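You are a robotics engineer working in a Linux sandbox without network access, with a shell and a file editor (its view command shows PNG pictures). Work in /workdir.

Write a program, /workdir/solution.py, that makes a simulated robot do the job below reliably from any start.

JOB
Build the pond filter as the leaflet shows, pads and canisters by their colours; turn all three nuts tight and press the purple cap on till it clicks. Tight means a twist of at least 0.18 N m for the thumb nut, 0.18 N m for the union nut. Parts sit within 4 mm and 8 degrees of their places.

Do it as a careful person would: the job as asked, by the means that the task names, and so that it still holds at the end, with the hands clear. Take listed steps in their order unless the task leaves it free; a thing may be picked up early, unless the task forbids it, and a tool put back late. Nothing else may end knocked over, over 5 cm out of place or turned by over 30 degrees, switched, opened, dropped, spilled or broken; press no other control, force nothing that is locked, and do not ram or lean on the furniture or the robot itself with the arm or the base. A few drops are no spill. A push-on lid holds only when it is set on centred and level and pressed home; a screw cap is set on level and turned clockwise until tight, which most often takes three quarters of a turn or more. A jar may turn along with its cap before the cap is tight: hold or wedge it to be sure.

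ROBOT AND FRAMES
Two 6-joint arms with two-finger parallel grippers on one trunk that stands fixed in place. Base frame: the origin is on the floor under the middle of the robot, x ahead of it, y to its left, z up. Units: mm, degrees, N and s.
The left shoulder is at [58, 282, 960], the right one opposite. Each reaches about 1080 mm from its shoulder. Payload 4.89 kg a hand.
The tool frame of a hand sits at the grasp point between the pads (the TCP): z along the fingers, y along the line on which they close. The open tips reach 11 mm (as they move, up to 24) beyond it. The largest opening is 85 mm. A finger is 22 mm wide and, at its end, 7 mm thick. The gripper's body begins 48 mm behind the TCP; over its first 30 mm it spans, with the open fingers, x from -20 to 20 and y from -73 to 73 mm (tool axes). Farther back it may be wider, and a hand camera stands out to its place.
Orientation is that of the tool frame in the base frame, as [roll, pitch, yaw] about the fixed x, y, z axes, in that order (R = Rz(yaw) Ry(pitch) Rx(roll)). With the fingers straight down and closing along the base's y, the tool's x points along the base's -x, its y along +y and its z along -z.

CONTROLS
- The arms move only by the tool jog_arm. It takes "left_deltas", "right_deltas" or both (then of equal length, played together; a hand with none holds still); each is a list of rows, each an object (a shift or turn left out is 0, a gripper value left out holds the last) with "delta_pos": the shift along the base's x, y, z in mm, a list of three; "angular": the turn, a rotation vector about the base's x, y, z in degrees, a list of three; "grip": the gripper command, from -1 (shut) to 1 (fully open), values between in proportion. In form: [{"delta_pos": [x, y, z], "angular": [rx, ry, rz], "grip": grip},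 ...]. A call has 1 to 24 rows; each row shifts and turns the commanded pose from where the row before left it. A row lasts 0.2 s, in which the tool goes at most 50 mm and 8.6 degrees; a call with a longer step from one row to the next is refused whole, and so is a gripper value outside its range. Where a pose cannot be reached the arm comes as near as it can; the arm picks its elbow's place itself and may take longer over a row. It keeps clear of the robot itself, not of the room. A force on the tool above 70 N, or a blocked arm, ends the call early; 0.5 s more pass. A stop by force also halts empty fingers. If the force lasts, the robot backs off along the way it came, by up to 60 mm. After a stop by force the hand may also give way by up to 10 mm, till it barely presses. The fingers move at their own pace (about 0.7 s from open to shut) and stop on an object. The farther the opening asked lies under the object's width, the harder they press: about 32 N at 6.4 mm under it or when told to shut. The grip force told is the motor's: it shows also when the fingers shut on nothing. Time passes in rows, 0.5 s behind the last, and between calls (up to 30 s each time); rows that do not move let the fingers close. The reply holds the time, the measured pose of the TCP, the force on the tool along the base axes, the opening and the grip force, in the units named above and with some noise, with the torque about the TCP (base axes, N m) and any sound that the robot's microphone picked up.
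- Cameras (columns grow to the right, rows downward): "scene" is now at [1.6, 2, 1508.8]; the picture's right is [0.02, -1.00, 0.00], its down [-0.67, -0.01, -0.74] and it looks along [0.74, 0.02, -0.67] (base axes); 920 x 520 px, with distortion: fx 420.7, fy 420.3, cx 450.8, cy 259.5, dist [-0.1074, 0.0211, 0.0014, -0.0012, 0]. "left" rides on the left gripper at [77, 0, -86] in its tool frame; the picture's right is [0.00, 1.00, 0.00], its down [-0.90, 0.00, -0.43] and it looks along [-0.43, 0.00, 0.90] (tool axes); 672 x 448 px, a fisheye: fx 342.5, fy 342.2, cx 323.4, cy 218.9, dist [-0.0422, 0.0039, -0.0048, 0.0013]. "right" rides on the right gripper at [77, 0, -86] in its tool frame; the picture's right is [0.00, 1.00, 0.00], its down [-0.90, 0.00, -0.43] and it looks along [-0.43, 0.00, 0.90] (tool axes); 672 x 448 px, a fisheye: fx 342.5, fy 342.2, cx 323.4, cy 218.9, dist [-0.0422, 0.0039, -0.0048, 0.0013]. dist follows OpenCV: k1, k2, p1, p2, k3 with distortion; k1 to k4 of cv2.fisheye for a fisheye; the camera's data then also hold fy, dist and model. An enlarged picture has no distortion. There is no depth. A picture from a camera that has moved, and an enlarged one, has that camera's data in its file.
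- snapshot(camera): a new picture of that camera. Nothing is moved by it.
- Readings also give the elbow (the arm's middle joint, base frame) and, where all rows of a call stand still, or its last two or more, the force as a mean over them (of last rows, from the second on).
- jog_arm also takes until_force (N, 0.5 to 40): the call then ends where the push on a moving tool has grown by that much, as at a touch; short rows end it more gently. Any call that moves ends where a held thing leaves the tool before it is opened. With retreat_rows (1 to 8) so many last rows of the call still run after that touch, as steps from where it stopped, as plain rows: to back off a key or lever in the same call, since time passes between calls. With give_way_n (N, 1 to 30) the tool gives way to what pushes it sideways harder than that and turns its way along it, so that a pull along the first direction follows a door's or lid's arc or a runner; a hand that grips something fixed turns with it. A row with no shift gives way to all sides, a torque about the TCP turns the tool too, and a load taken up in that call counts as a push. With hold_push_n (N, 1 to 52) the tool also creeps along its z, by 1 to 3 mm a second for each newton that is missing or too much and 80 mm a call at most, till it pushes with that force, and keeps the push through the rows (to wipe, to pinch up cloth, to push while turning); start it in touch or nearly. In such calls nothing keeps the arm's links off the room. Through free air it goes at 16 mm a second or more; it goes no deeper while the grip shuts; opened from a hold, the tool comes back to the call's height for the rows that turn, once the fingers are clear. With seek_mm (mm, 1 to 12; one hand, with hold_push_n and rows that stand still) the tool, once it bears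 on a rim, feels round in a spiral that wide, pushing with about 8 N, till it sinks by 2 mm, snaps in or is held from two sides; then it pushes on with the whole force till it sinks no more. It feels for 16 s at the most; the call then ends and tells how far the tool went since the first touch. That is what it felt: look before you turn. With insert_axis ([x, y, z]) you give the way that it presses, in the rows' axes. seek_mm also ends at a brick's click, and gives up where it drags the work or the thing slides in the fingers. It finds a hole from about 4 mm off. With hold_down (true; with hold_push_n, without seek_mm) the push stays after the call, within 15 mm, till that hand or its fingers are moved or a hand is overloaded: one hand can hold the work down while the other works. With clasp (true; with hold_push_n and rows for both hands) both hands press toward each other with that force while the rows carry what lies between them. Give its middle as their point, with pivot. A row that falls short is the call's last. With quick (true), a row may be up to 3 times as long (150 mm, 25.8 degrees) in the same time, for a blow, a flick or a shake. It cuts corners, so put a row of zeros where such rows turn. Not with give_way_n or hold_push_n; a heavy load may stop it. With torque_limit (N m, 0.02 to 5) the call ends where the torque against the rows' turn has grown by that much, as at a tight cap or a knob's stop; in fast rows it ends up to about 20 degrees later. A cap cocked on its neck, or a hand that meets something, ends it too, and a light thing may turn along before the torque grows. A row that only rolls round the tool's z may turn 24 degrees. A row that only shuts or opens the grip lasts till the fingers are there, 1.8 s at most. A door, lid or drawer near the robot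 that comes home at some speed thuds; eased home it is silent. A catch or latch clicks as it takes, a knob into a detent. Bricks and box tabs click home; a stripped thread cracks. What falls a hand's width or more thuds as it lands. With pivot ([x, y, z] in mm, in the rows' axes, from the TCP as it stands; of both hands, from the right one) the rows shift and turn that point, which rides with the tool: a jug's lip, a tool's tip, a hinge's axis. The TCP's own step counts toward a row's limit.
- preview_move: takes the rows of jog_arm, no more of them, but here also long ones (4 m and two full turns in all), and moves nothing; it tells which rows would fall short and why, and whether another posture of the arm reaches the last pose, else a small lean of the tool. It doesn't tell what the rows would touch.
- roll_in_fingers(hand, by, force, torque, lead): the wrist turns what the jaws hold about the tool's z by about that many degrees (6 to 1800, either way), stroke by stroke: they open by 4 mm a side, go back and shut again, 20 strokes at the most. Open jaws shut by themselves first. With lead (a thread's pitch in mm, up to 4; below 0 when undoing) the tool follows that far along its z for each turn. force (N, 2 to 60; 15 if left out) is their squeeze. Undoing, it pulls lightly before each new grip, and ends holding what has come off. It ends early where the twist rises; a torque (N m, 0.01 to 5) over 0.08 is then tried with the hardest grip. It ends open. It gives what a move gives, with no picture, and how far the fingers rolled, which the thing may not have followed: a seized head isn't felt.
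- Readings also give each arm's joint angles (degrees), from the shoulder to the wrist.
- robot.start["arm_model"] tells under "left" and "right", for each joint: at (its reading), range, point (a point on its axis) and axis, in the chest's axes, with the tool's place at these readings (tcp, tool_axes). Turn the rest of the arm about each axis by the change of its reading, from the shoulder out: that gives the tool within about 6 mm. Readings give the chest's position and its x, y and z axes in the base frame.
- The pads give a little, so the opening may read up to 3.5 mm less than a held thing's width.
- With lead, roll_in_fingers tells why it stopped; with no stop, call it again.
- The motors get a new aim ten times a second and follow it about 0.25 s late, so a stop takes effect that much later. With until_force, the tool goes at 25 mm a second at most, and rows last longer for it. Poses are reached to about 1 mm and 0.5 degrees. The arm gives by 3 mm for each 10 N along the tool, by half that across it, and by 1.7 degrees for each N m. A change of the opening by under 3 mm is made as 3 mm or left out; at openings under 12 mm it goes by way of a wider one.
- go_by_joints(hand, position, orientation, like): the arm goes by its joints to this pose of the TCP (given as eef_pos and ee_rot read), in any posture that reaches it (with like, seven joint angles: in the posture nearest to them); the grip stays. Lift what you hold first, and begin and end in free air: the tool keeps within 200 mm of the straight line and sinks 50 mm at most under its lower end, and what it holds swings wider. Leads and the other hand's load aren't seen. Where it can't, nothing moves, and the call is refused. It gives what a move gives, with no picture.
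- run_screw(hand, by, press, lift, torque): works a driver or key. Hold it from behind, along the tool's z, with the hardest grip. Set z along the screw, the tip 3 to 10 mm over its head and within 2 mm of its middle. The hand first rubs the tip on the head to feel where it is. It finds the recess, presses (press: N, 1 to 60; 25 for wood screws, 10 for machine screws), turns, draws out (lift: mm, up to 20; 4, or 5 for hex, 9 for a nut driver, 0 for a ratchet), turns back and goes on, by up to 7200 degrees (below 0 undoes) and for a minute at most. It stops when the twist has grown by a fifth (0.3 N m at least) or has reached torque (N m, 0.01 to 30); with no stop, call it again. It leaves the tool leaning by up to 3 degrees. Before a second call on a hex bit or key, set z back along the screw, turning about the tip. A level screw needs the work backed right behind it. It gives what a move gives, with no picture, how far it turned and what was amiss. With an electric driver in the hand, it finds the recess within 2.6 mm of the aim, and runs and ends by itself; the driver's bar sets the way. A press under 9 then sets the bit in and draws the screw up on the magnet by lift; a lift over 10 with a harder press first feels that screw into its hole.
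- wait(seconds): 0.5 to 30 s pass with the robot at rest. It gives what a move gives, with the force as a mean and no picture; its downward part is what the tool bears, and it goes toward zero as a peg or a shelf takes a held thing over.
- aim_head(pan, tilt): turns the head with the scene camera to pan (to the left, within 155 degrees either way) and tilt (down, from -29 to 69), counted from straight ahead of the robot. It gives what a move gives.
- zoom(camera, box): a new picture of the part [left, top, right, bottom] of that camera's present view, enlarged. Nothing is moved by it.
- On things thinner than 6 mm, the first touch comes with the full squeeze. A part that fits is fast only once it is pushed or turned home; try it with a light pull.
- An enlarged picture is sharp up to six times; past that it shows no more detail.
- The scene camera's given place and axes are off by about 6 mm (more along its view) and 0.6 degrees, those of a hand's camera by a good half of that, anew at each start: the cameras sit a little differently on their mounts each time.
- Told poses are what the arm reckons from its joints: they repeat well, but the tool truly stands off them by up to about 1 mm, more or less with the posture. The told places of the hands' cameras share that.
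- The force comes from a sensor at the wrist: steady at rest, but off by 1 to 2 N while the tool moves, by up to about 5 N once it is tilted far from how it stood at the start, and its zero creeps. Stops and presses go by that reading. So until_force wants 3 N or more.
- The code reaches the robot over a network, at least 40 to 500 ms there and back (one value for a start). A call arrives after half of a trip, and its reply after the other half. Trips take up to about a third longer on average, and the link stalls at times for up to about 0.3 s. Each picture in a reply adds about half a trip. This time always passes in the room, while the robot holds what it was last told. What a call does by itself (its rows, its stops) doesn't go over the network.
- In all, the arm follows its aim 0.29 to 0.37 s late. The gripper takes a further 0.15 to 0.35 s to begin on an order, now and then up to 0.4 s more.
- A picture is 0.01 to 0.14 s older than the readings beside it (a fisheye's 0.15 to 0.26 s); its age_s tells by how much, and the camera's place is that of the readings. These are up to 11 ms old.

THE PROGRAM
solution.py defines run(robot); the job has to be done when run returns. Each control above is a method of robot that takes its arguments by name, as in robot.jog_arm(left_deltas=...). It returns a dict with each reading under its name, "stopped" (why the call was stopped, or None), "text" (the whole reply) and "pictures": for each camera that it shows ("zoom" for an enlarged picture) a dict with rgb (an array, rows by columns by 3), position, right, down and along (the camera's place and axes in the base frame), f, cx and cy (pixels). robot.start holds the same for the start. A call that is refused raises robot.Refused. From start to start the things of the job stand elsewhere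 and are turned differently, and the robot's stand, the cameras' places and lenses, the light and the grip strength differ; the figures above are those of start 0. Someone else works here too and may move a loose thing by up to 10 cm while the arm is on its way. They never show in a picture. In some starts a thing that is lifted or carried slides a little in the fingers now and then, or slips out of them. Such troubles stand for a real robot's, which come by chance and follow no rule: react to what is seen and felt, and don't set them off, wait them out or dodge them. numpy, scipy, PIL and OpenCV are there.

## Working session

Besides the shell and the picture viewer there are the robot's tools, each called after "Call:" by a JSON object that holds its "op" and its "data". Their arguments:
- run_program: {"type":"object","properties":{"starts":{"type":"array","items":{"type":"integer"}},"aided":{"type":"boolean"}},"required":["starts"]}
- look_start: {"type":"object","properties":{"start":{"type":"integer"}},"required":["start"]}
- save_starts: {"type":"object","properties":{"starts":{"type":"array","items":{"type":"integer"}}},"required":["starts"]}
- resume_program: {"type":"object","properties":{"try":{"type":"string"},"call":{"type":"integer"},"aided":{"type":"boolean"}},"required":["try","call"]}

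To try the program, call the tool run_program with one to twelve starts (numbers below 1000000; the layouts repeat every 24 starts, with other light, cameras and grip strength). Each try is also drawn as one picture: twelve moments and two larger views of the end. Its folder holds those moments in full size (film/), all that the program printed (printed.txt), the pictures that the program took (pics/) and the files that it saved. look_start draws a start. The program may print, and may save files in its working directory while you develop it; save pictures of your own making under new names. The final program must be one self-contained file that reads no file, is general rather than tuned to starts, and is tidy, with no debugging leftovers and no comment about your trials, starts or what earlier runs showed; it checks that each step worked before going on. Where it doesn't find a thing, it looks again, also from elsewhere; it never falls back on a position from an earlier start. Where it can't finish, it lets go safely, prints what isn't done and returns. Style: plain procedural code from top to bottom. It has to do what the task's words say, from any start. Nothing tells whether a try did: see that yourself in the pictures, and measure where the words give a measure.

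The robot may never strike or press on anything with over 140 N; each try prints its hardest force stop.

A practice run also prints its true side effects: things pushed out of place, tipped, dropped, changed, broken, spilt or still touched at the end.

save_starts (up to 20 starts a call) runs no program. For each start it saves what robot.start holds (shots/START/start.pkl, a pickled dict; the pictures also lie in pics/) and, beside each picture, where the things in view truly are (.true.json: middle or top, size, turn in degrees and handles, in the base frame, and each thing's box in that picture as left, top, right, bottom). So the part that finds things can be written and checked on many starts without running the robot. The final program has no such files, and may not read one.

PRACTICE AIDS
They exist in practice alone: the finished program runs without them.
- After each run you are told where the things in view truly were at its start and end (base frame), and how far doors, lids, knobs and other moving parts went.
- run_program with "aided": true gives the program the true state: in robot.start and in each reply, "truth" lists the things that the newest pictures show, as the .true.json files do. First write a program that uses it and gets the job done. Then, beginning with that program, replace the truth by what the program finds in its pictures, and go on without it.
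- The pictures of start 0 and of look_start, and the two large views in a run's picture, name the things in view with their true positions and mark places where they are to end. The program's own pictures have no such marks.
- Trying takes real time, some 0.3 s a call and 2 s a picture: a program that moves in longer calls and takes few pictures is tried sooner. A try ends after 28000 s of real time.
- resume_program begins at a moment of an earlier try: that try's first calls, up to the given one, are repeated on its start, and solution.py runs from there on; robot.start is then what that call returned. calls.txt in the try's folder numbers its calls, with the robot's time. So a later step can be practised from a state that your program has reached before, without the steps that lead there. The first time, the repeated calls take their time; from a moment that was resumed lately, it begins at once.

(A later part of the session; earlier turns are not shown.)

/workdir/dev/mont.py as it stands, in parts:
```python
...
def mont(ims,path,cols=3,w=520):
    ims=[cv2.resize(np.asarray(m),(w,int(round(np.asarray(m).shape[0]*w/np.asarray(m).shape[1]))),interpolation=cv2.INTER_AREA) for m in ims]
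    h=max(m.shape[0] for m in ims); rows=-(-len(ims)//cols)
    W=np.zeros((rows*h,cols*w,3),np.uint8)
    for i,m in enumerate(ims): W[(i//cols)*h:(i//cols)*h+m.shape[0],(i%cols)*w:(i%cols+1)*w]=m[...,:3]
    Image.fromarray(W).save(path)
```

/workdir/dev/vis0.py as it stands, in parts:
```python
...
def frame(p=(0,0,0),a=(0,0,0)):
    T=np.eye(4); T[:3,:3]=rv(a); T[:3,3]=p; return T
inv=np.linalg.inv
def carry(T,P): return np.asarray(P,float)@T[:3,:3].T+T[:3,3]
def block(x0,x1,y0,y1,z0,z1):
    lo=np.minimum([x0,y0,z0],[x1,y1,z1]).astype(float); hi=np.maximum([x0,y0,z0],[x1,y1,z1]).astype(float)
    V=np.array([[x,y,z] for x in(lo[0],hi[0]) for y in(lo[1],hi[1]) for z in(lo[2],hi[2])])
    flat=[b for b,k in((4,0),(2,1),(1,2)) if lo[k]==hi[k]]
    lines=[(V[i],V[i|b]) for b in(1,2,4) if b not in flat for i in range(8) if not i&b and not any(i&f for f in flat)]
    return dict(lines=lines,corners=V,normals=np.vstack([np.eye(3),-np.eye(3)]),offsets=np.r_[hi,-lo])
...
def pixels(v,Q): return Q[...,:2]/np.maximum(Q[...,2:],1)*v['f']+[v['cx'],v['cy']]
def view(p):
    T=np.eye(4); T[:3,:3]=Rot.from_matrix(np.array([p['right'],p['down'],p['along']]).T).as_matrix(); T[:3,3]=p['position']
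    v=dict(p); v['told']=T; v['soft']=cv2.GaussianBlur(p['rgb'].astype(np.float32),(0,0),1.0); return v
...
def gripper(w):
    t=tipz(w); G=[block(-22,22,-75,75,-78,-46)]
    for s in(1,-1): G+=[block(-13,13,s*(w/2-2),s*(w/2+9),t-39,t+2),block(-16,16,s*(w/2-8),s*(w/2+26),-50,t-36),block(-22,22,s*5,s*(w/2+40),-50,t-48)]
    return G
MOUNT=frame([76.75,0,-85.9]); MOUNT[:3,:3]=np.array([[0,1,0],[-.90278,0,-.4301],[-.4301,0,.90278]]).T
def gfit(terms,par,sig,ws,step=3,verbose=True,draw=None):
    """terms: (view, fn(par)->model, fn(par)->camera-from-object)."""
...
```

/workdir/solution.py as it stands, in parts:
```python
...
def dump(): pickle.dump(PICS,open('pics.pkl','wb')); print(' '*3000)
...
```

```bash
cd /workdir; sed 's/  */ /g' runs/006_start0/printed.txt | grep -v 'changed by as much' | cut -c1-150; tail -3 runs/006_start0/calls.txt; cat > t7.py <<'E'
import pickle,sys,numpy as np
sys.path.insert(0,'dev');from mont import mont
P=pickle.load(open(sys.argv[1]+'/pics.pkl','rb'))
mont([p['rgb'] for p in P],'pics/m1.png',int(sys.argv[2]),int(sys.argv[3]))
E
python3 t7.py runs/006_start0 4 420
```

```text
plate lifted 37.9 [967.6 321.2 975.2] err [ 0.1 -0.02 0.2 ] [0.04 0.09 0. ] F [0.8, 0.5, 0.1] M [-0.04, 0.12, -0.05] w 10.0 22.8
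plate above 41.8 [887.5 40.8 900.8] err [0.28 0.3 0.05] [-0. 0. -0.1] F [0.3, 0.4, 0.4] M [-0.04, 0.08, -0.01] w 10.0 22.1
plate in 2.0 45.7 [887.3 40.9 835.8] err [0. 0. 0.] [0. 0. 0.] F [0.4, 0.3, 1.4] M [0.0, 0.1, 0.02] w 10.0 23.0
 open 47.1 [887.3 40.9 835.8] err [0. 0. 0.] [0. 0. 0.] F [0.7, 0.0, 0.8] M [0.02, 0.13, 0.0] w 17.0 0.1
plate lifted 58.1 [987.8 364.5 974.2] err [-1.7 0.28 -0.8 ] [ 0.09 -0.04 0.02] F [0.3, 0.5, 0.3] M [-0.04, 0.07, -0.03] w 10.0 21.8
 ['left hand out of reach, approached as far as the arm can: row 8 (row 8: joint 3 at its end (1 is at the shoulder); short by 11.0 mm and 1.0 degrees
plate above 62.3 [910.1 36.6 915.4] err [22.88 95.1 14.65] [-0.44 -0.88 -6.07] F [1.4, 0.6, 22.9] M [-0.04, 0.11, -0.03] w 10.0 21.7
plate in 79.7 63.6 [910. 37.1 913.5] err [0. 0. 0.] [0. 0. 0.] F [1.0, 0.4, 0.3] M [-0.04, 0.17, -0.02] w 10.0 21.8
 open 64.9 [908.8 37. 914. ] err [-1.2 -0.1 0.5] [ 0.45 0.56 -0.03] F [1.2, 0.3, 0.7] M [-0.02, 0.2, -0.02] w 17.0 0.1
 ['left hand out of reach, approached as far as the arm can: row 2 (row 2: joint 3 at its end (1 is at the shoulder); short by 23.0 mm and 1.0 degrees
pad lifted 75.5 [746.6 242.8 976.1] err [-0.07 -0.31 1.1 ] [ 0.13 -0.28 0.05] F [0.0, 0.4, -0.2] M [-0.07, 0.02, -0.02] w 0.0 25.2
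pad above 80.2 [886. 20.3 905.2] err [-0.87 0.3 0.48] [ 0.2 -0.2 0.04] F [0.7, 0.3, 1.1] M [-0.04, 0.15, -0.01] w 0.0 25.0
pad in -2.7 83.9 [885.9 19.9 835. ] err [-0.97 -0.1 0.28] [ 0.2 -0.2 0.04] F [0.8, 0.3, 1.0] M [-0.03, 0.15, -0.01] w 0.0 24.4
 open 85.3 [885.7 18.3 835.4] err [-1.17 -1.7 0.68] [ 0.1 -0.2 0.02] F [1.3, -3.5, 1.6] M [-0.05, 0.14, -0.04] w 13.7 0.0
pad lifted 96.7 [863.5 191.1 975.8] err [-0.38 -0.06 0.8 ] [ 0.1 -0.01 -0.18] F [0.5, 0.2, 0.0] M [-0.02, 0.11, -0.03] w 6.3 31.2
pad above 100.2 [886.6 -8.7 905.4] err [-0.27 0.3 0.68] [0. 0. 0.2] F [0.9, -0.1, 0.6] M [0.03, 0.18, 0.0] w 6.3 30.7
pad in 64.7 101.6 [886.1 -8.8 902.4] err [0. 0. 0.] [0. 0. 0.] F [-0.4, 0.0, 2.4] M [0.01, 0.09, -0.01] w 6.3 30.7
 open 103.1 [886.6 -8.9 902.1] err [ 0.5 -0.1 -0.3] [0.1 0. 0.02] F [1.0, 0.1, 0.6] M [-0.02, 0.18, -0.01] w 14.1 0.1
pad lifted 114.2 [803.1 294.8 974.1] err [ 0.1 -0.33 -0.9 ] [-0.1 -0.3 0.05] F [-0.2, 0.3, -0.3] M [-0.04, -0.02, 0.0] w 6.3 30.9
 ['left hand out of reach, approached as far as the arm can: row 11 (row 11: joint 3 at its end (1 is at the shoulder); short by 22.0 mm and 5.0 degre
pad above 119.1 [881.5 -18.6 910.9] err [-5.37 19.4 6.18] [ 0.03 -1.4 -5.68] F [-2.4, 0.6, 15.8] M [-0.04, -0.18, 0.04] w 7.8 31.6
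pad in 81.8 120.1 [879.6 -19.7 919.5] err [0. 0. 0.] [0. 0. 0.] F [-4.3, -0.4, 10.4] M [-0.1, 0.26, -0.06] w 6.3 31.3
 open 122.7 [879.8 -18.9 925.6] err [0.2 0.8 6.1] [ 0.25 -0.43 0.06] F [0.7, 0.1, 5.2] M [0.06, -0.04, -0.03] w 14.1 0.1
 ['left hand out of reach, approached as far as the arm can: row 2 (row 2: joint 3 at its end (1 is at the shoulder); short by 19.0 mm and 3.0 degrees
brush lifted 133.1 [689. 199.9 975.1] err [ 0.39 -0.1 0.1 ] [-0.1 -0.2 0.39] F [0.3, -0.2, 0.0] M [0.02, 0.06, -0.02] w 14.1 21.1
 ['left hand out of reach, approached as far as the arm can: row 6 (row 6: joint 3 at its end (1 is at the shoulder); short by 21.0 mm and 0.0 degrees
 ['stops so far: 1, the hardest at 70 N', 'stopped in row 3 (left hand): the force on the tool passed its limit at 70 N (the readings are from after t
 STOP stopped in row 3 (left hand): the force on the tool passed its limit at 70 N (the readings are from after the stop); the commanded pose is now t
brush above 136.7 [900.6 75.3 939.9] err [0. 0. 0.] [0. 0. 0.] F [0.4, 0.1, 2.4] M [0.01, 0.02, 0.0] w 14.1 21.5
brush in 104.4 138.1 [900.5 74.9 938.3] err [0. 0. 0.] [0. 0. 0.] F [-0.3, -0.4, 2.0] M [0.07, 0.15, 0.01] w 14.1 20.9
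 ['stops so far: 1, the hardest at 70 N']
 open 139.5 [900.6 75. 938.1] err [ 0.1 0.1 -0.2] [0. 0. 0.] F [0.6, -0.1, 0.7] M [0.03, 0.11, 0.0] w 20.7 0.1
 ['left hand out of reach, approached as far as the arm can: row 1 (row 1: joint 3 at its end (1 is at the shoulder); short by 17.0 mm and 0.0 degrees
 ['stops so far: 1, the hardest at 70 N']
 ['stops so far: 1, the hardest at 70 N']
 ['stops so far: 1, the hardest at 70 N']
 ['stops so far: 1, the hardest at 70 N']
brush lifted 150.4 [722.5 411.5 975.2] err [-0.11 0.5 0.2 ] [-0.2 0. -0.12] F [0.2, 0.2, 0.1] M [-0.02, 0.05, -0.02] w 13.7 20.9
 ['left hand out of reach, approached as far as the arm can: row 9 (row 9: joint 3 at its end (1 is at the shoulder); short by 9.0 mm and 0.0 degrees)
 ['stops so far: 1, the hardest at 70 N']
brush above 155.1 [914. 107.4 885.4] err [-4.61 6.4 19.48] [ 0.2 -1.1 -0.08] F [-0.8, -1.4, 35.2] M [0.3, 0.01, 0.01] w 13.3 20.8
brush in 51.7 156.4 [913.6 107.6 885.6] err [0. 0. 0.] [0. 0. 0.] F [0.1, -0.9, 5.6] M [0.0, 0.1, 0.0] w 13.3 20.4
 ['stops so far: 1, the hardest at 70 N']
 open 158.7 [913.6 107.4 885.3] err [ 0. -0.2 -0.3] [0.1 0.1 0.01] F [0.5, -0.1, 0.5] M [0.02, 0.09, 0.01] w 21.1 0.0
 ['left hand out of reach, approached as far as the arm can: row 2 (row 2: joint 3 at its end (1 is at the shoulder); short by 8.0 mm and 0.0 degrees)
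 ['stops so far: 1, the hardest at 70 N']
 ['stops so far: 1, the hardest at 70 N']
 ['stops so far: 1, the hardest at 70 N']
 ['stops so far: 1, the hardest at 70 N']
 ['stops so far: 1, the hardest at 70 N']
brush lifted 171.2 [663.9 334.2 966.1] err [-1.71 2.2 -8.9 ] [-0.4 0.5 -0.13] F [0.8, 0.6, 0.0] M [-0.08, 0.14, -0.01] w 14.1 20.0
 ['stops so far: 1, the hardest at 70 N']
 ['stops so far: 1, the hardest at 70 N']
brush above 176.3 [855.8 65.8 856.1] err [-2.81 0.8 -9.82] [-1.29 0.6 -0.31] F [-0.5, -5.2, 2.8] M [-0.41, 0.16, -0.04] w 14.4 21.0
brush in 16.9 177.8 [855.6 63.9 850.8] err [0. 0. 0.] [0. 0. 0.] F [0.2, -2.2, 2.6] M [-0.19, 0.2, -0.01] w 14.1 21.1
 ['stops so far: 1, the hardest at 70 N']
 open 179.4 [856.3 64.3 851.1] err [0.7 0.4 0.3] [ 0.3 0.1 -0.08] F [-0.1, -0.4, 2.0] M [-0.07, 0.12, -0.01] w 20.7 0.8
 ['stops so far: 1, the hardest at 70 N']
 ['stops so far: 1, the hardest at 70 N']
 ['stops so far: 1, the hardest at 70 N']
 ['stops so far: 1, the hardest at 70 N']
 ['stops so far: 1, the hardest at 70 N']
 ['stops so far: 1, the hardest at 70 N']
brush lifted 191.6 [721.6 510.7 975.2] err [-0.01 0.7 0.2 ] [0.3 0.1 0.03] F [0.6, -0.2, 0.4] M [0.04, 0.1, 0.0] w 14.1 22.0
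 ['stops so far: 1, the hardest at 70 N']
 ['stops so far: 1, the hardest at 70 N']
brush above 196.3 [856.5 101.7 876.8] err [-2.11 0.7 10.88] [ 0.3 0.6 -0.18] F [-10.4, 3.2, 23.7] M [0.05, 0.63, -0.11] w 13.7 21.6
brush in 45.3 197.6 [857.3 102.2 879.2] err [0. 0. 0.] [0. 0. 0.] F [-5.2, 1.6, 9.5] M [0.07, 0.38, -0.04] w 13.7 21.6
 ['stops so far: 1, the hardest at 70 N']
 open 200.8 [856.4 102.4 884.6] err [-0.9 0.2 5.4] [ 0. 0.2 -0.1] F [-1.0, 0.6, 5.6] M [-0.01, 0.15, 0.0] w 20.7 0.2
 ['stops so far: 1, the hardest at 70 N']
 ['stops so far: 1, the hardest at 70 N']
 ['stops so far: 1, the hardest at 70 N']
 ['stops so far: 1, the hardest at 70 N']
 ['stops so far: 1, the hardest at 70 N']
 ['stops so far: 1, the hardest at 70 N']
 ['stops so far: 1, the hardest at 70 N']
can lifted 213.1 [ 716.1 -407.2 973.6] err [-0.23 -1.2 -1.4 ] [ 0. -0.2 0.2] F [0.3, 1.5, -1.1] M [-0.2, 0.02, -0.02] w 15.5 20.0
 ['right hand out of reach, approached as far as the arm can: row 9 (row 9: joint 3 at its end (1 is at the shoulder); short by 12.0 mm and 0.0 degree
 ['stops so far: 1, the hardest at 70 N']
can above 218.7 [ 918.7 -102.2 848.3] err [ -7.63 -10.2 -0.56] [ 0.2 -0.5 0.32] F [0.3, 3.4, 0.9] M [0.02, 0.05, 0.02] w 15.5 20.0
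can in 7.3 220.3 [ 919.1 -101.9 841.2] err [0. 0. 0.] [0. 0. 0.] F [-0.2, 4.0, 0.7] M [-0.01, -0.08, 0.02] w 15.5 19.7
 ['stops so far: 1, the hardest at 70 N']
 open 222.6 [ 919. -101.8 840.2] err [-0.1 0.1 -1. ] [-0.5 -0. -0.06] F [-0.3, 0.4, -0.8] M [-0.03, -0.05, 0.01] w 22.6 0.1
 ['right hand out of reach, approached as far as the arm can: row 3 (row 3: joint 3 at its end (1 is at the shoulder); short by 20.0 mm and 0.0 degree
 ['stops so far: 1, the hardest at 70 N']
 ['stops so far: 1, the hardest at 70 N']
 ['stops so far: 1, the hardest at 70 N']
 ['stops so far: 1, the hardest at 70 N']
can lifted 233.3 [ 696. -240.2 975.6] err [ 0.67 -0.2 0.6 ] [-0. 0.1 0.3] F [0.5, 1.1, -0.9] M [-0.16, 0.06, -0.03] w 15.9 23.6
 ['stops so far: 1, the hardest at 70 N']
 ['stops so far: 1, the hardest at 70 N']
can above 238.8 [850.5 -92.3 849.2] err [ 0.17 -0.3 0.34] [-0.3 -0. 0.27] F [0.0, 0.9, -0.6] M [-0.11, 0.0, -0.01] w 15.9 24.1
 ['stops so far: 1, the hardest at 70 N']
can in -1.1 240.3 [849.9 -92.5 832.8] err [-0.43 -0.5 1.94] [-0.4 0.3 0.26] F [-2.5, -0.3, 2.3] M [-0.09, 0.21, 0.01] w 15.9 23.9
 ['stops so far: 1, the hardest at 70 N']
 open 242.2 [850.6 -92.2 830.7] err [ 0.27 -0.2 -0.16] [-0.4 0.3 0.26] F [-0.6, 1.0, 0.1] M [-0.12, -0.09, 0.0] w 22.9 0.0
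 ['stops so far: 1, the hardest at 70 N']
 ['stops so far: 1, the hardest at 70 N']
 ['stops so far: 1, the hardest at 70 N']
 ['stops so far: 1, the hardest at 70 N']
 ['stops so far: 1, the hardest at 70 N']
 ['stops so far: 1, the hardest at 70 N']
 ['stops so far: 1, the hardest at 70 N']
lid lifted 257.5 [716.7 2.8 970.5] err [ 1.7 0.37 -4.5 ] [-0.6 0.29 0.25] F [0.3, 0.1, -2.1] M [0.02, 0.06, 0.0] w 15.9 31.1
 ['left hand out of reach, approached as far as the arm can: row 4 (row 4: joint 3 at its end (1 is at the shoulder); short by 23.0 mm and 0.0 degrees
 ['stops so far: 1, the hardest at 70 N']
lid above 261.0 [871.9 3.4 892.6] err [-18.1 0.97 1.83] [-0.22 -2.16 -0.51] F [5.9, 0.9, 7.0] M [0.27, -0.79, -0.16] w 16.3 31.6
lid in 16.7 262.6 [874.6 2.9 883.5] err [0. 0. 0.] [0. 0. 0.] F [2.8, -0.1, 0.0] M [0.01, -0.15, -0.06] w 16.3 31.7
 ['stops so far: 1, the hardest at 70 N']
 open 264.5 [873.9 2.7 883.7] err [-0.7 -0.2 0.2] [ 0.11 0.29 -0.05] F [1.1, 0.4, 3.6] M [-0.08, 0.02, -0.01] w 20.7 0.4
 ['left hand out of reach, approached as far as the arm can: row 2 (row 2: joint 3 at its end (1 is at the shoulder); short by 26.0 mm and 1.0 degrees
 ['stops so far: 1, the hardest at 70 N']
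 
137 265.9 s jog_arm
138 269.2 s jog_arm
139 269.4 s zoom
```

View /workdir/pics/m1.png

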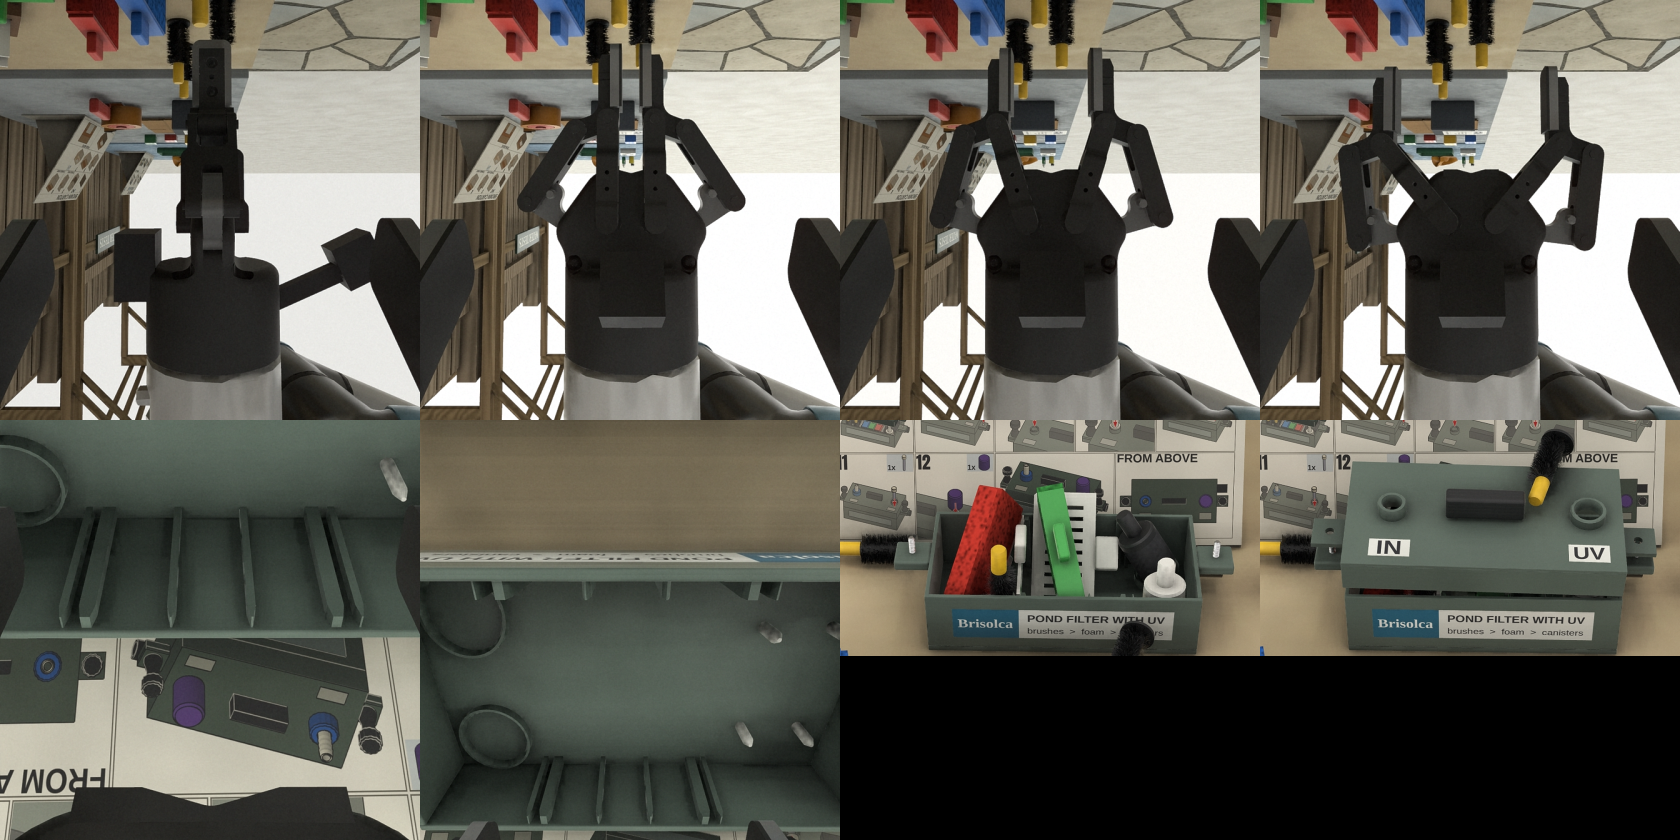

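```bash
cd /workdir
cat > dev/f5.py <<'E'
import os,sys; os.environ['OPENBLAS_NUM_THREADS']='1'
import pickle
from vis0 import *; from mont import mont
import f1
cal=pickle.load(open('dev/par4tcp.pkl','rb'))
P=[view(p) for p in pickle.load(open('runs/006_start0/pics.pkl','rb'))]
def tcp(v,h):
    T=frame(v['reading'][h+'_eef_pos']); T[:3,:3]=Rot.from_euler('xyz',v['reading'][h+'_ee_rot'],degrees=True).as_matrix(); return T
def mount(h): e=[cal[h+str(i)] for i in range(6)]; return MOUNT@frame(e[:3],e[3:])
ims=[]
for i,v in enumerate(P[:4]):
    T=inv(tcp(v,'right')@mount('right'))@tcp(v,'left')
    a,z=np.meshgrid(np.arange(-70 if i==0 else 0,110 if i==0 else 80,.3),np.arange(-150,30,.3))
    X=np.stack([a,0*a,z] if i==0 else [0*a,a,z],-1); uv=pixels(v,carry(T,X)).astype(np.float32)
    im=(255*(cv2.remap(v['rgb'],uv[...,0],uv[...,1],cv2.INTER_CUBIC)/255)**.6).astype(np.uint8)
    for k in range(-150,120,10):
        c=(255,0,0) if k%50==0 else (0,200,255)
        for m in (abs(a-k)<.151,abs(z-k)<.151): im[m]=(im[m]*.5+np.array(c)*.5)
    ims.append(im)
from PIL import Image; Image.fromarray(np.hstack(ims)).save('pics/m1.png')
par=dict(cal); ribs=dict(r0=46,r1=43.2,r2=38,r3=33.5,r4=6.7,r5=4.3,r6=-22.3,r7=-24.7,r8=-51.5,r9=-56,r10=-61,r11=-64,rd=53,rt=61); par.update(ribs); par.update(rr=22.5,rri=20.5,fl=5)
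def box(p): return f1.box(p)+[block(s*p['rd'],s*60,p[f'r{2*i}'],p[f'r{2*i+1}'],p['fl'],p['rt']) for s in(1,-1) for i in range(6)]
sig={}
for i in(4,5):
    for j in range(6): par[f'v{i}{j}']=0.; sig[f'v{i}{j}']=.4 if j<3 else .1
    P[i]['occ']=[(gripper(85),inv(MOUNT))]
F=lambda p,k:frame([p[f'{k}{j}'] for j in range(3)],[p[f'{k}{j}'] for j in range(3,6)])
terms=[(P[i],box,(lambda p,i=i:F(p,f'v{i}')@inv(tcp(P[i],'right')@mount('right'))@frame([890,0,740]))) for i in(4,5)]
par,sd,info=gfit(terms,par,sig,[1.5,1,1],step=1.5,verbose=False)
sig.update({k:1 for k in list(ribs)+['fl','rr','rri','rh']})
par,sd,info=gfit(terms,par,sig,[1,1,1,.7,.7,.5],step=1.5,verbose=False)
print(' '.join(f'{k}={par[k]:.2f}' for k in sig))
E
python3 dev/f5.py
```

```text
v40=-0.15 v41=0.04 v42=-0.13 v43=-0.03 v44=-0.07 v45=-0.01 v50=-0.20 v51=0.45 v52=-0.15 v53=0.07 v54=-0.11 v55=0.04 r0=46.04 r1=42.98 r2=38.86 r3=32.90 r4=6.98 r5=3.89 r6=-21.87 r7=-25.02 r8=-50.96 r9=-56.90 r10=-61.03 r11=-64.09 rd=53.87 rt=60.75 fl=6.01 rr=22.27 rri=20.78 rh=12.26
```

View /workdir/pics/m1.png

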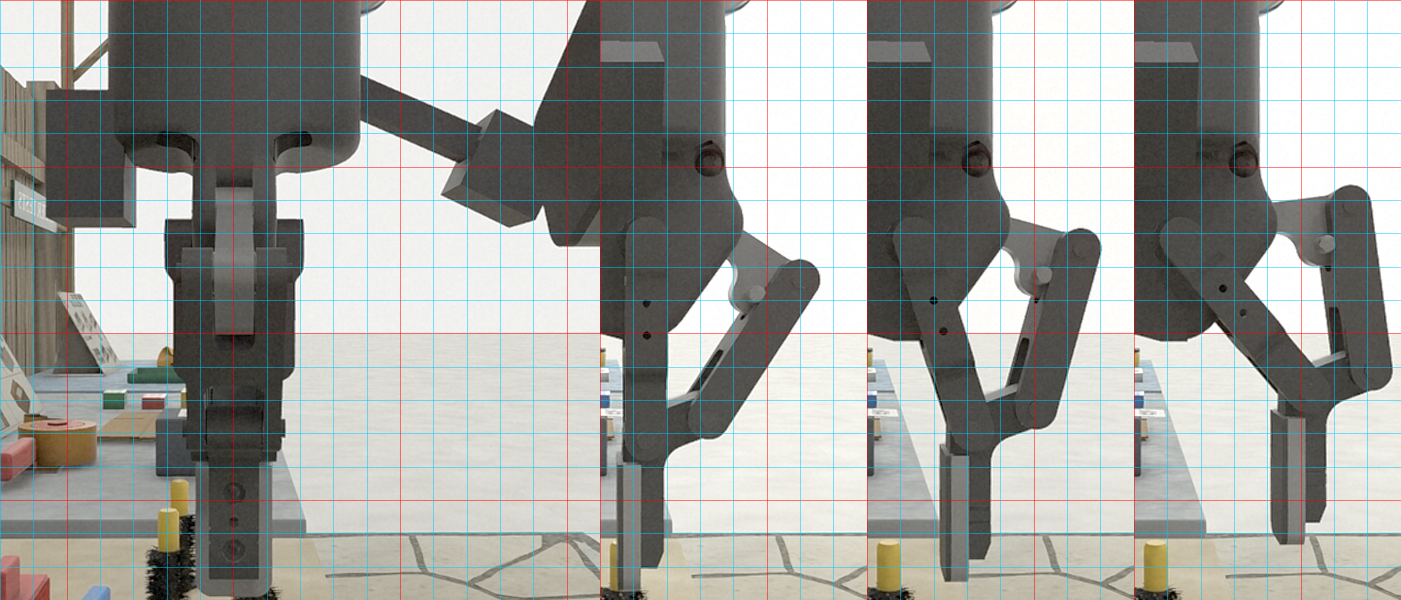

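```bash
cd /workdir
mkdir -p src; cat > src/p1_shapes.py <<'E'
"""Builds the pond filter in the order of its leaflet.

Every part is described by a few simple solids. The head camera finds the parts by colour and
silhouette; a hand camera then measures each one by its edges, before it is taken, while it is
held and after it is seated. Lengths are in mm, angles in degrees and poses are 4 x 4 matrices
in the base frame. The dict `job` carries the robot and all that is known so far.
"""
import cv2
import numpy as np
from numpy.linalg import inv, norm
from scipy.spatial.transform import Rotation


# ---------------------------------------------------------------- poses

def frame(shift=(0, 0, 0), turn=(0, 0, 0)):
    pose = np.eye(4)
    pose[:3, :3] = cv2.Rodrigues(np.radians(np.asarray(turn, float)))[0]
    pose[:3, 3] = shift
    return pose


def nudge(six):
    return frame(six[:3], six[3:6])


def raised(pose, height):
    return frame([0, 0, height]) @ pose


def placed(pose, points):
    return np.asarray(points, float) @ pose[:3, :3].T + pose[:3, 3]


def turn_between(start, end):
    return Rotation.from_matrix(end[:3, :3] @ start[:3, :3].T).as_rotvec(degrees=True)


def unit(vector):
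    return vector / (norm(vector, axis=-1, keepdims=True) + 1e-12)


def angle(one, other):
    return np.degrees(np.arccos(np.clip(np.dot(one, other), -1, 1)))


def heading(pose):
    return np.degrees(np.arctan2(-pose[0, 1], pose[1, 1]))


# ---------------------------------------------------------------- solids

def block(xs, ys, zs, colour=None, edges=True):
    """A cuboid between the given limits; with no thickness it is a printed rectangle."""
    low, high = np.sort(np.array([xs, ys, zs], float)).T
    corners = np.array([[x, y, z] for x in sorted(xs) for y in sorted(ys) for z in sorted(zs)], float)
    flat = sum(bit for bit, size in zip((4, 2, 1), high - low) if size == 0)
    lines = [(corners[i], corners[i | bit]) for bit in (1, 2, 4) for i in range(8)
             if edges and not (i | bit) & flat and not i & bit]
    return dict(colour=colour, corners=corners, lines=lines, round=None, volume=np.prod(high - low),
                normals=np.vstack([np.eye(3), -np.eye(3)]), offsets=np.r_[high, -low])


def drum(radii, zs, colour=None, at=(0, 0), edges=True):
    """An upright cylinder or cone; with no height it is the rim of a hole."""
    (r0, r1), (z0, z1) = np.broadcast_to(radii, 2), zs
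    steps = np.arange(24) * np.pi / 12
    spokes = np.c_[np.cos(steps), np.sin(steps), np.zeros(24)]
    corners = np.vstack([spokes * r0 + [*at, z0], spokes * r1 + [*at, z1]])
    sides = unit(spokes + [0, 0, (r0 - r1) / max(z1 - z0, 1e-6)])
    return dict(colour=colour, corners=corners, lines=[], round=(r0, r1, z0, z1, at) if edges else None,
                volume=np.pi * r0 * r1 * (z1 - z0), normals=np.vstack([sides, [0, 0, 1], [0, 0, -1]]),
                offsets=np.r_[(sides * corners[:24]).sum(1) - .009 * max(r0, r1), z1, -z0])


def shifted(solid, pose):
    """A block moved to another pose within its shape."""
    normals = solid['normals'] @ pose[:3, :3].T
    return dict(solid, corners=placed(pose, solid['corners']), normals=normals,
                lines=[tuple(placed(pose, line)) for line in solid['lines']],
                offsets=solid['offsets'] + normals @ pose[:3, 3])


def corners_of(shape):
    return np.vstack([solid['corners'] for solid in shape])


def middle_of(shape):
    return np.average([solid['corners'].mean(0) for solid in shape], 0, [solid['volume'] for solid in shape])


def outline(shape, eye, step):
    """Points along the edges and silhouette lines of a shape seen from eye, and their directions."""
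    points, directions = [], []
    for solid in shape:
        lines = list(solid['lines'])
        if solid['round']:
            r0, r1, z0, z1, at = solid['round']
            for radius, z in {(r0, z0), (r1, z1)}:
                steps = np.linspace(0, 2 * np.pi, max(10, int(2 * np.pi * radius / step)), endpoint=False)
                points.append(np.c_[np.cos(steps), np.sin(steps), 0 * steps] * radius + [*at, z])
                directions.append(np.c_[-np.sin(steps), np.cos(steps), 0 * steps])
            if z1 > z0:
                x, y, z = eye - [*at, z0]
                spread = np.arccos(np.clip((r0 + (r1 - r0) * z / (z1 - z0)) / np.hypot(x, y), -1, 1))
                for side in (np.arctan2(y, x) - spread, np.arctan2(y, x) + spread):
                    spoke = np.array([np.cos(side), np.sin(side), 0])
                    lines.append((spoke * r0 + [*at, z0], spoke * r1 + [*at, z1]))
        for start, end in lines:
            count = max(1, int(norm(end - start) / step))
            points.append(start + np.outer((np.arange(count) + .5) / count, end - start))
            directions.append(np.tile(unit(end - start), (count, 1)))
    return np.vstack(points), np.vstack(directions)


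def hidden(points, eye, shape):
    """Which points the shape hides from eye, all in the shape's own frame."""
    covered = np.zeros(len(points), bool)
    for solid in shape:
        if solid['volume']:
            here = points @ solid['normals'].T - solid['offsets'] + .1
            there = solid['normals'] @ eye - solid['offsets'] + .1
            crossing = here / (here - there + 1e-12)
            enter = np.where(here > there, crossing, 0).max(1, initial=0)
            leave = np.where(here <= there, crossing, 1).min(1, initial=1)
            covered |= enter < leave
    return covered


# ---------------------------------------------------------------- the kit
# A shape's origin is the middle of its foot. In the box and lid, y runs from the UV end to the IN end.

def pad_shape(colour):
    return [block((-56.5, 56.5), (-9, 9), (0, 5.7), colour, edges=False),
            block((-58.4, 58.4), (-12, 12), (5.7, 57.2), colour),
            block((-53, 53), (-12, 12), (57.2, 60.4), colour),
            block((-15.8, 15.8), (-4.9, 4.9), (60.4, 82), colour)]


def canister_shape(colour):
    return [drum((17, 19), (0, 3), colour), drum(19, (3, 56), colour), drum((19, 17), (56, 58), colour),
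            drum(8, (58, 80.5), colour), drum((8, 6.5), (80.5, 82), colour)]


def box_shape():
    shape = [block((-64, 64), (-124, 124), (0, 6), 'slate', edges=False),
             dict(block((-64, 64), (-124, 124), (0, 65.4)), volume=0),
             block((-60, 60), (-120, 120), (65.4, 65.4)),
             block((-64, -64), (-100, 40), (17, 51.4)), block((-64, -64), (40, 100), (17, 51.4))]
    for side in (1, -1):
        shape += [block((60 * side, 64 * side), (-124, 124), (0, 65.4), 'slate', edges=False),
                  block((-64, 64), (120 * side, 124 * side), (0, 65.4), 'slate', edges=False),
                  block((-15.8, 15.8), (124 * side, 156.7 * side), (57, 65.4), 'slate'),
                  drum(2.8, (65.4, 82), 'white', (0, 141 * side)),
                  drum(3, (6, 23.5), 'white', (30 * side, 65)), drum(3, (6, 23.5), 'white', (30 * side, 101))]
    return shape


def lid_shape():
    shape = [block((-64, 64), (-124, 124), (0, 32.6), 'slate'),
             block((-8, 8), (-35, 35), (32.6, 58), 'black', edges=False),
             drum(12.3, (32.6, 45.1), 'slate', (0, 83)), drum(8.9, (45.1, 45.1), at=(0, 83)),
             drum(16, (32.6, 42.1), 'slate', (0, -92)), drum(12.6, (42.1, 42.1), at=(0, -92)),
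             block((-54, -34), (65, 101), (32.6, 32.6), 'white'),
             block((-54, -34), (-110, -74), (32.6, 32.6), 'white')]
    for side in (1, -1):
        shape += [block((-15.8, 15.8), (124 * side, 156.7 * side), (0, 4.8), 'slate'),
                  drum(3.7, (4.8, 4.8), at=(0, 141 * side))]
    return shape


SHAPES = {
    'box': box_shape(),
    'lid': lid_shape(),
    'leaflet': [shifted(block((0, 3), (-210, 210), (0, 297), 'white'), frame(turn=[0, 30, 0]))],
    'plate rack': [block((-68, 68), (-40, 40), (0, 14), 'wood')],
    'tube rack': [block((-22, 22), (-95, 95), (0, 40), 'wood')],
    'plate': [block((-56.3, 56.3), (-1, 1), (0, 4.5), 'white', edges=False),
              block((-59, 59), (-1.5, 1.5), (4.5, 60.1), 'white'),
              block((-15.8, 15.8), (-4.8, 4.8), (60.1, 82), 'white')],
    'blue pad': pad_shape('blue'),
    'green pad': pad_shape('green'),
    'red pad': pad_shape('red'),
    'brush': [drum(15.5, (0, 3), 'black'), drum(13, (3, 55), 'black', edges=False), drum(7, (56, 82), 'yellow')],
    'black canister': canister_shape('black'),
    'white canister': canister_shape('white'),
    'thumb nut': [drum((12, 7.8), (0, 17), 'black'), drum(7.8, (17, 31), 'black'),
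                  drum(13.7, (31, 45.5), 'black'), drum((13.7, 11.8), (45.5, 47), 'black'), drum(4.9, (0, 0))],
    'hose tail': [drum((6.8, 8), (0, 1.5), 'white'), drum(8, (1.5, 11), 'white'), drum(12.2, (11, 14), 'white'),
                  drum(8, (14, 43), 'white'), drum((8, 6.8), (43, 51), 'white'), drum(4.9, (51, 51))],
    'union nut': [drum(17.7, (0, 17), 'blue'), drum((17.7, 16.7), (17, 18.7), 'blue'), drum(8.8, (18.7, 18.7)),
                  drum(16, (0, 0))],
    'sleeve': [drum((8, 11.5), (0, 5.5), 'white'), drum(11.5, (5.5, 92), 'white'),
               drum(15.4, (92, 104), 'black'), drum(8.9, (104, 104))],
    'lamp': [drum((3.9, 6.5), (0, 4.3), 'white'), drum(6.5, (4.3, 85), 'white'), drum(10.9, (85, 101), 'white')],
    'cap': [drum(19.8, (0, 43), 'purple'), drum((19.8, 17.5), (43, 45), 'purple'), drum(18.3, (0, 0))],
}
E
cat > src/p2_arms.py <<'E'


# ---------------------------------------------------------------- the arms

SIDES = {'left': 1, 'right': -1}
SHOULDER = np.array([60, 420, 960.])
WRIST_BACK, WRIST_LINK, WRIST_ASIDE = 242, 100, 134
UPPER_ARM, FOREARM = 425, 392
FULL_STRETCH, FULL_ROLL = 812, 168
OPEN = 85
UP = np.array([0, 0, 1.])


def tip_reach(opening):
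    """How far the fingertips stand beyond the TCP."""
    return np.sqrt(57.15 ** 2 - (opening / 2 - 5.6) ** 2) - 33


def arm_axes(hand, wrist, pointing):
    """The directions along and across the arm's plane, and that of the link ahead of the forearm."""
    x, y, _ = wrist - SHOULDER * [1, SIDES[hand], 1]
    swing = np.arctan2(y, x) + SIDES[hand] * np.arcsin(min(1, WRIST_ASIDE / np.hypot(x, y)))
    cos, sin = np.cos(swing), np.sin(swing)
    link = np.array([-pointing[2] * cos, -pointing[2] * sin, pointing[0] * cos + pointing[1] * sin])
    return np.array([cos, sin, 0]), np.array([-sin, cos, 0]), link / np.sqrt(link @ link)


def posture(hand, tool):
    """How far the arm is stretched and how far its last joint is rolled at a pose of the tool."""
    wrist = tool[:3, 3] - WRIST_BACK * tool[:3, 2]
    along, _, link = arm_axes(hand, wrist, tool[:3, 2])
    reach = wrist - WRIST_LINK * link - SHOULDER * [1, SIDES[hand], 1]
    return np.hypot(reach @ along, reach[2]), np.degrees(np.arctan2(link @ tool[:3, 1], -link @ tool[:3, 0]))


def reachable(hand, tool, spare=0):
    stretch, roll = posture(hand, tool)
    return stretch <= FULL_STRETCH - spare and abs(roll) <= FULL_ROLL - spare


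def tool_at(hand, point, pointing, roll):
    """The tool's pose at a point, drawn back toward the shoulder if that is out of reach."""
    tool, pointing = frame(point), unit(np.asarray(pointing, float))
    for _ in range(6):
        along, _, link = arm_axes(hand, tool[:3, 3] - WRIST_BACK * pointing, pointing)
        tool[:3, :3] = np.c_[-link, np.cross(link, pointing), pointing] @ frame(turn=[0, 0, roll])[:3, :3]
        excess = posture(hand, tool)[0] - FULL_STRETCH
        if excess < .05:
            break
        tool[:3, 3] -= along * excess
    return tool


def call(job, control, **arguments):
    reply = getattr(job['robot'], control)(**arguments)
    if 'left_eef_pos' in reply:
        job['reading'] = reply
    return reply


def told_tool(job, hand):
    tool = frame(job['reading'][hand + '_eef_pos'])
    tool[:3, :3] = Rotation.from_euler('xyz', job['reading'][hand + '_ee_rot'], degrees=True).as_matrix()
    return tool


def tool_now(job, hand):
    return job['arm error'][hand] @ told_tool(job, hand)


def opening_now(job, hand):
    return job['reading'][hand + '_width']


def follow(job, hand, path, opening=None, pace=45, rest=0, **options):
    """Jogs the tool through the poses of path. True if it got to the end unhindered."""
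    rows, last = [], job['aim'][hand]
    for goal in path:
        shift, turn = goal[:3, 3] - last[:3, 3], turn_between(last, goal)
        count = int(max(norm(shift) / pace, norm(turn) / 8.4)) + 1
        rows += [{'delta_pos': (shift / count).tolist(), 'angular': (turn / count).tolist()}] * count
        last = goal
    rows += [{}] * rest
    if opening is not None:
        rows[0] = dict(rows[0], grip=float(np.clip(2 * opening / OPEN - 1, -1, 1)))
    job['aim'][hand] = last
    for first in range(0, len(rows), 24):
        reply = call(job, 'jog_arm', **{hand + '_deltas': rows[first:first + 24]}, **options)
        if reply['stopped'] or 'out of reach' in reply['text']:
            job['aim'][hand] = tool_now(job, hand)
            return False
    return True


def set_fingers(job, hand, opening):
    follow(job, hand, [], opening, rest=1)
    return opening_now(job, hand)
E
cat > src/p3_pictures.py <<'E'


# ---------------------------------------------------------------- pictures

CAMERA_MOUNT = frame([76.8, 0, -85.9], [0, -25.47, 0]) @ frame(turn=[0, 0, 90])


def camera_pose(picture):
    pose = frame(picture['position'])
    pose[:3, :3] = Rotation.from_matrix(np.c_[picture['right'], picture['down'], picture['along']]).as_matrix()
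    return pose


def lens_pixels(lens, seen):
    """Where points given in a camera's frame lie in its plain, distorted picture."""
    off_axis = np.maximum(np.hypot(seen[:, 0], seen[:, 1]), 1e-6)
    if lens['model'] == 'fisheye':
        radius = np.minimum(np.arctan2(off_axis, seen[:, 2]), .8)
    else:
        radius = off_axis / np.maximum(seen[:, 2], 1)
    radius = radius * (1 + lens['dist'][0] * radius ** 2 + lens['dist'][1] * radius ** 4)
    return seen[:, :2] * (radius / off_axis)[:, None] * lens['f'] + [lens['cx'], lens['cy']]


def pixels(view, seen):
    """Where points given in a camera's frame lie in one of its enlarged pictures."""
    return seen[..., :2] / np.maximum(seen[..., 2:], 1) * view['f'] + view['centre']


def gripper_shape(opening):
    """The gripper with its camera, in the tool's frame."""
    tip, gap = tip_reach(opening), opening / 2
    shape = [block((-20, 20), (-43, 43), (-98, -48)), drum(39, (-190, -98)),
             block((-56, -32), (-18, 18), (-123, -83))]
    for side in (1, -1):
        shape += [block((-11, 11), (side * gap, side * (gap + 7)), (tip - 38, tip - 2)),
                  block((-9, 9), (side * gap, side * (gap + 7)), (tip - 2, tip)),
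                  block((-8, 8), (side * (gap + 7), side * (gap + 13.5)), (tip - 42, tip - 6)),
                  block((-14, 14), (side * gap, side * (gap + 16)), (tip - 50, tip - 37)),
                  block((-15, 15), (side * gap, side * (gap + 34)), (tip - 62, tip - 43)),
                  block((-19, 19), (side * gap / 2, side * (gap / 2 + 56)), (-55, tip - 60)),
                  block((-20, 20), (side * 43, side * 73), (-95, -55))]
    return shape


def look(job, camera, points):
    """An enlarged picture that takes in the given points, with the camera's calibrated pose."""
    lens = job['lens'][camera]
    view = dict(camera=camera, blinds=[], pose=job['mount'][camera])
    if camera in SIDES:
        tool = tool_now(job, camera)
        view.update(told=told_tool(job, camera), pose=tool @ job['mount'][camera],
                    blinds=[(gripper_shape(opening_now(job, camera) + grow), tool @ frame([1, 0, 1]))
                            for grow in (-1, 3)])
    spots = lens_pixels(lens, placed(inv(view['pose']), points))
    size = np.array(lens['rgb'].shape[1::-1])
    low = np.clip(np.floor(spots.min(0)), 0, size - 24)
    high = np.clip(np.ceil(spots.max(0)), low + 24, size)
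    picture = call(job, 'zoom', camera=camera, box=[int(edge) for edge in (*low, *high)])['pictures']['zoom']
    return dict(view, rgb=picture['rgb'], f=picture['f'], centre=np.array([picture['cx'], picture['cy']]))


def around(points, margin):
    return np.vstack([points + margin * axis for axis in np.vstack([np.eye(3), -np.eye(3)])])
E
cat > dev/e5.py <<'E'

import pickle
def run(robot):
    st=robot.start
    job=dict(robot=robot,reading=st,lens=st['pictures'],mount=dict(left=CAMERA_MOUNT,right=CAMERA_MOUNT,scene=camera_pose(st['pictures']['scene'])))
    job['arm error']={h:np.eye(4) for h in SIDES}; job['aim']={h:told_tool(job,h) for h in SIDES}
    park=lambda h:follow(job,h,[tool_at(h,[500,620*SIDES[h],1100],-UP,0)],rest=1)
    for h in SIDES: park(h)
    t=[t for t in st['truth'] if t['name']=='filter lid'][0]; x,y,_=t['centre']; V=[]
    V.append(look(job,'scene',block((560,1150),(-500,500),(740,850))['corners']))
    for s in (1,-1): V.append(look(job,'scene',block((600,1100),(y,y+s*600),(740,840))['corners']))
    V.append(look(job,'scene',block((x-90,x+260),(y-170,y+170),(740,820))['corners']))
    for h in SIDES:
        for dx,z,pt,roll in ((60,910,[0,0,-1],-100),(160,890,[.3,-.1*SIDES[h],-1],-20),(20,880,[0,0,-1],30),(100,910,[.1,0,-1],110)):
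            T=tool_at(h,[x+dx,y,z],pt,roll)
            print(follow(job,h,[T],rest=4),posture(h,T),job['reading'][h+'_joint angles'],np.round(tool_now(job,h)[:3,3]-T[:3,3],1))
            V.append(look(job,h,placed(T@CAMERA_MOUNT,[[-80,-60,100],[80,55,100]])))
        follow(job,h,[tool_at(h,[x,y+200*SIDES[h],1000],-UP,40)]); park(h)
    pickle.dump(dict(V=V,truth=st['truth']),open('pics.pkl','wb'))
E
cat src/p[123]*.py dev/e5.py > solution.py
```

```text
(no output)
```

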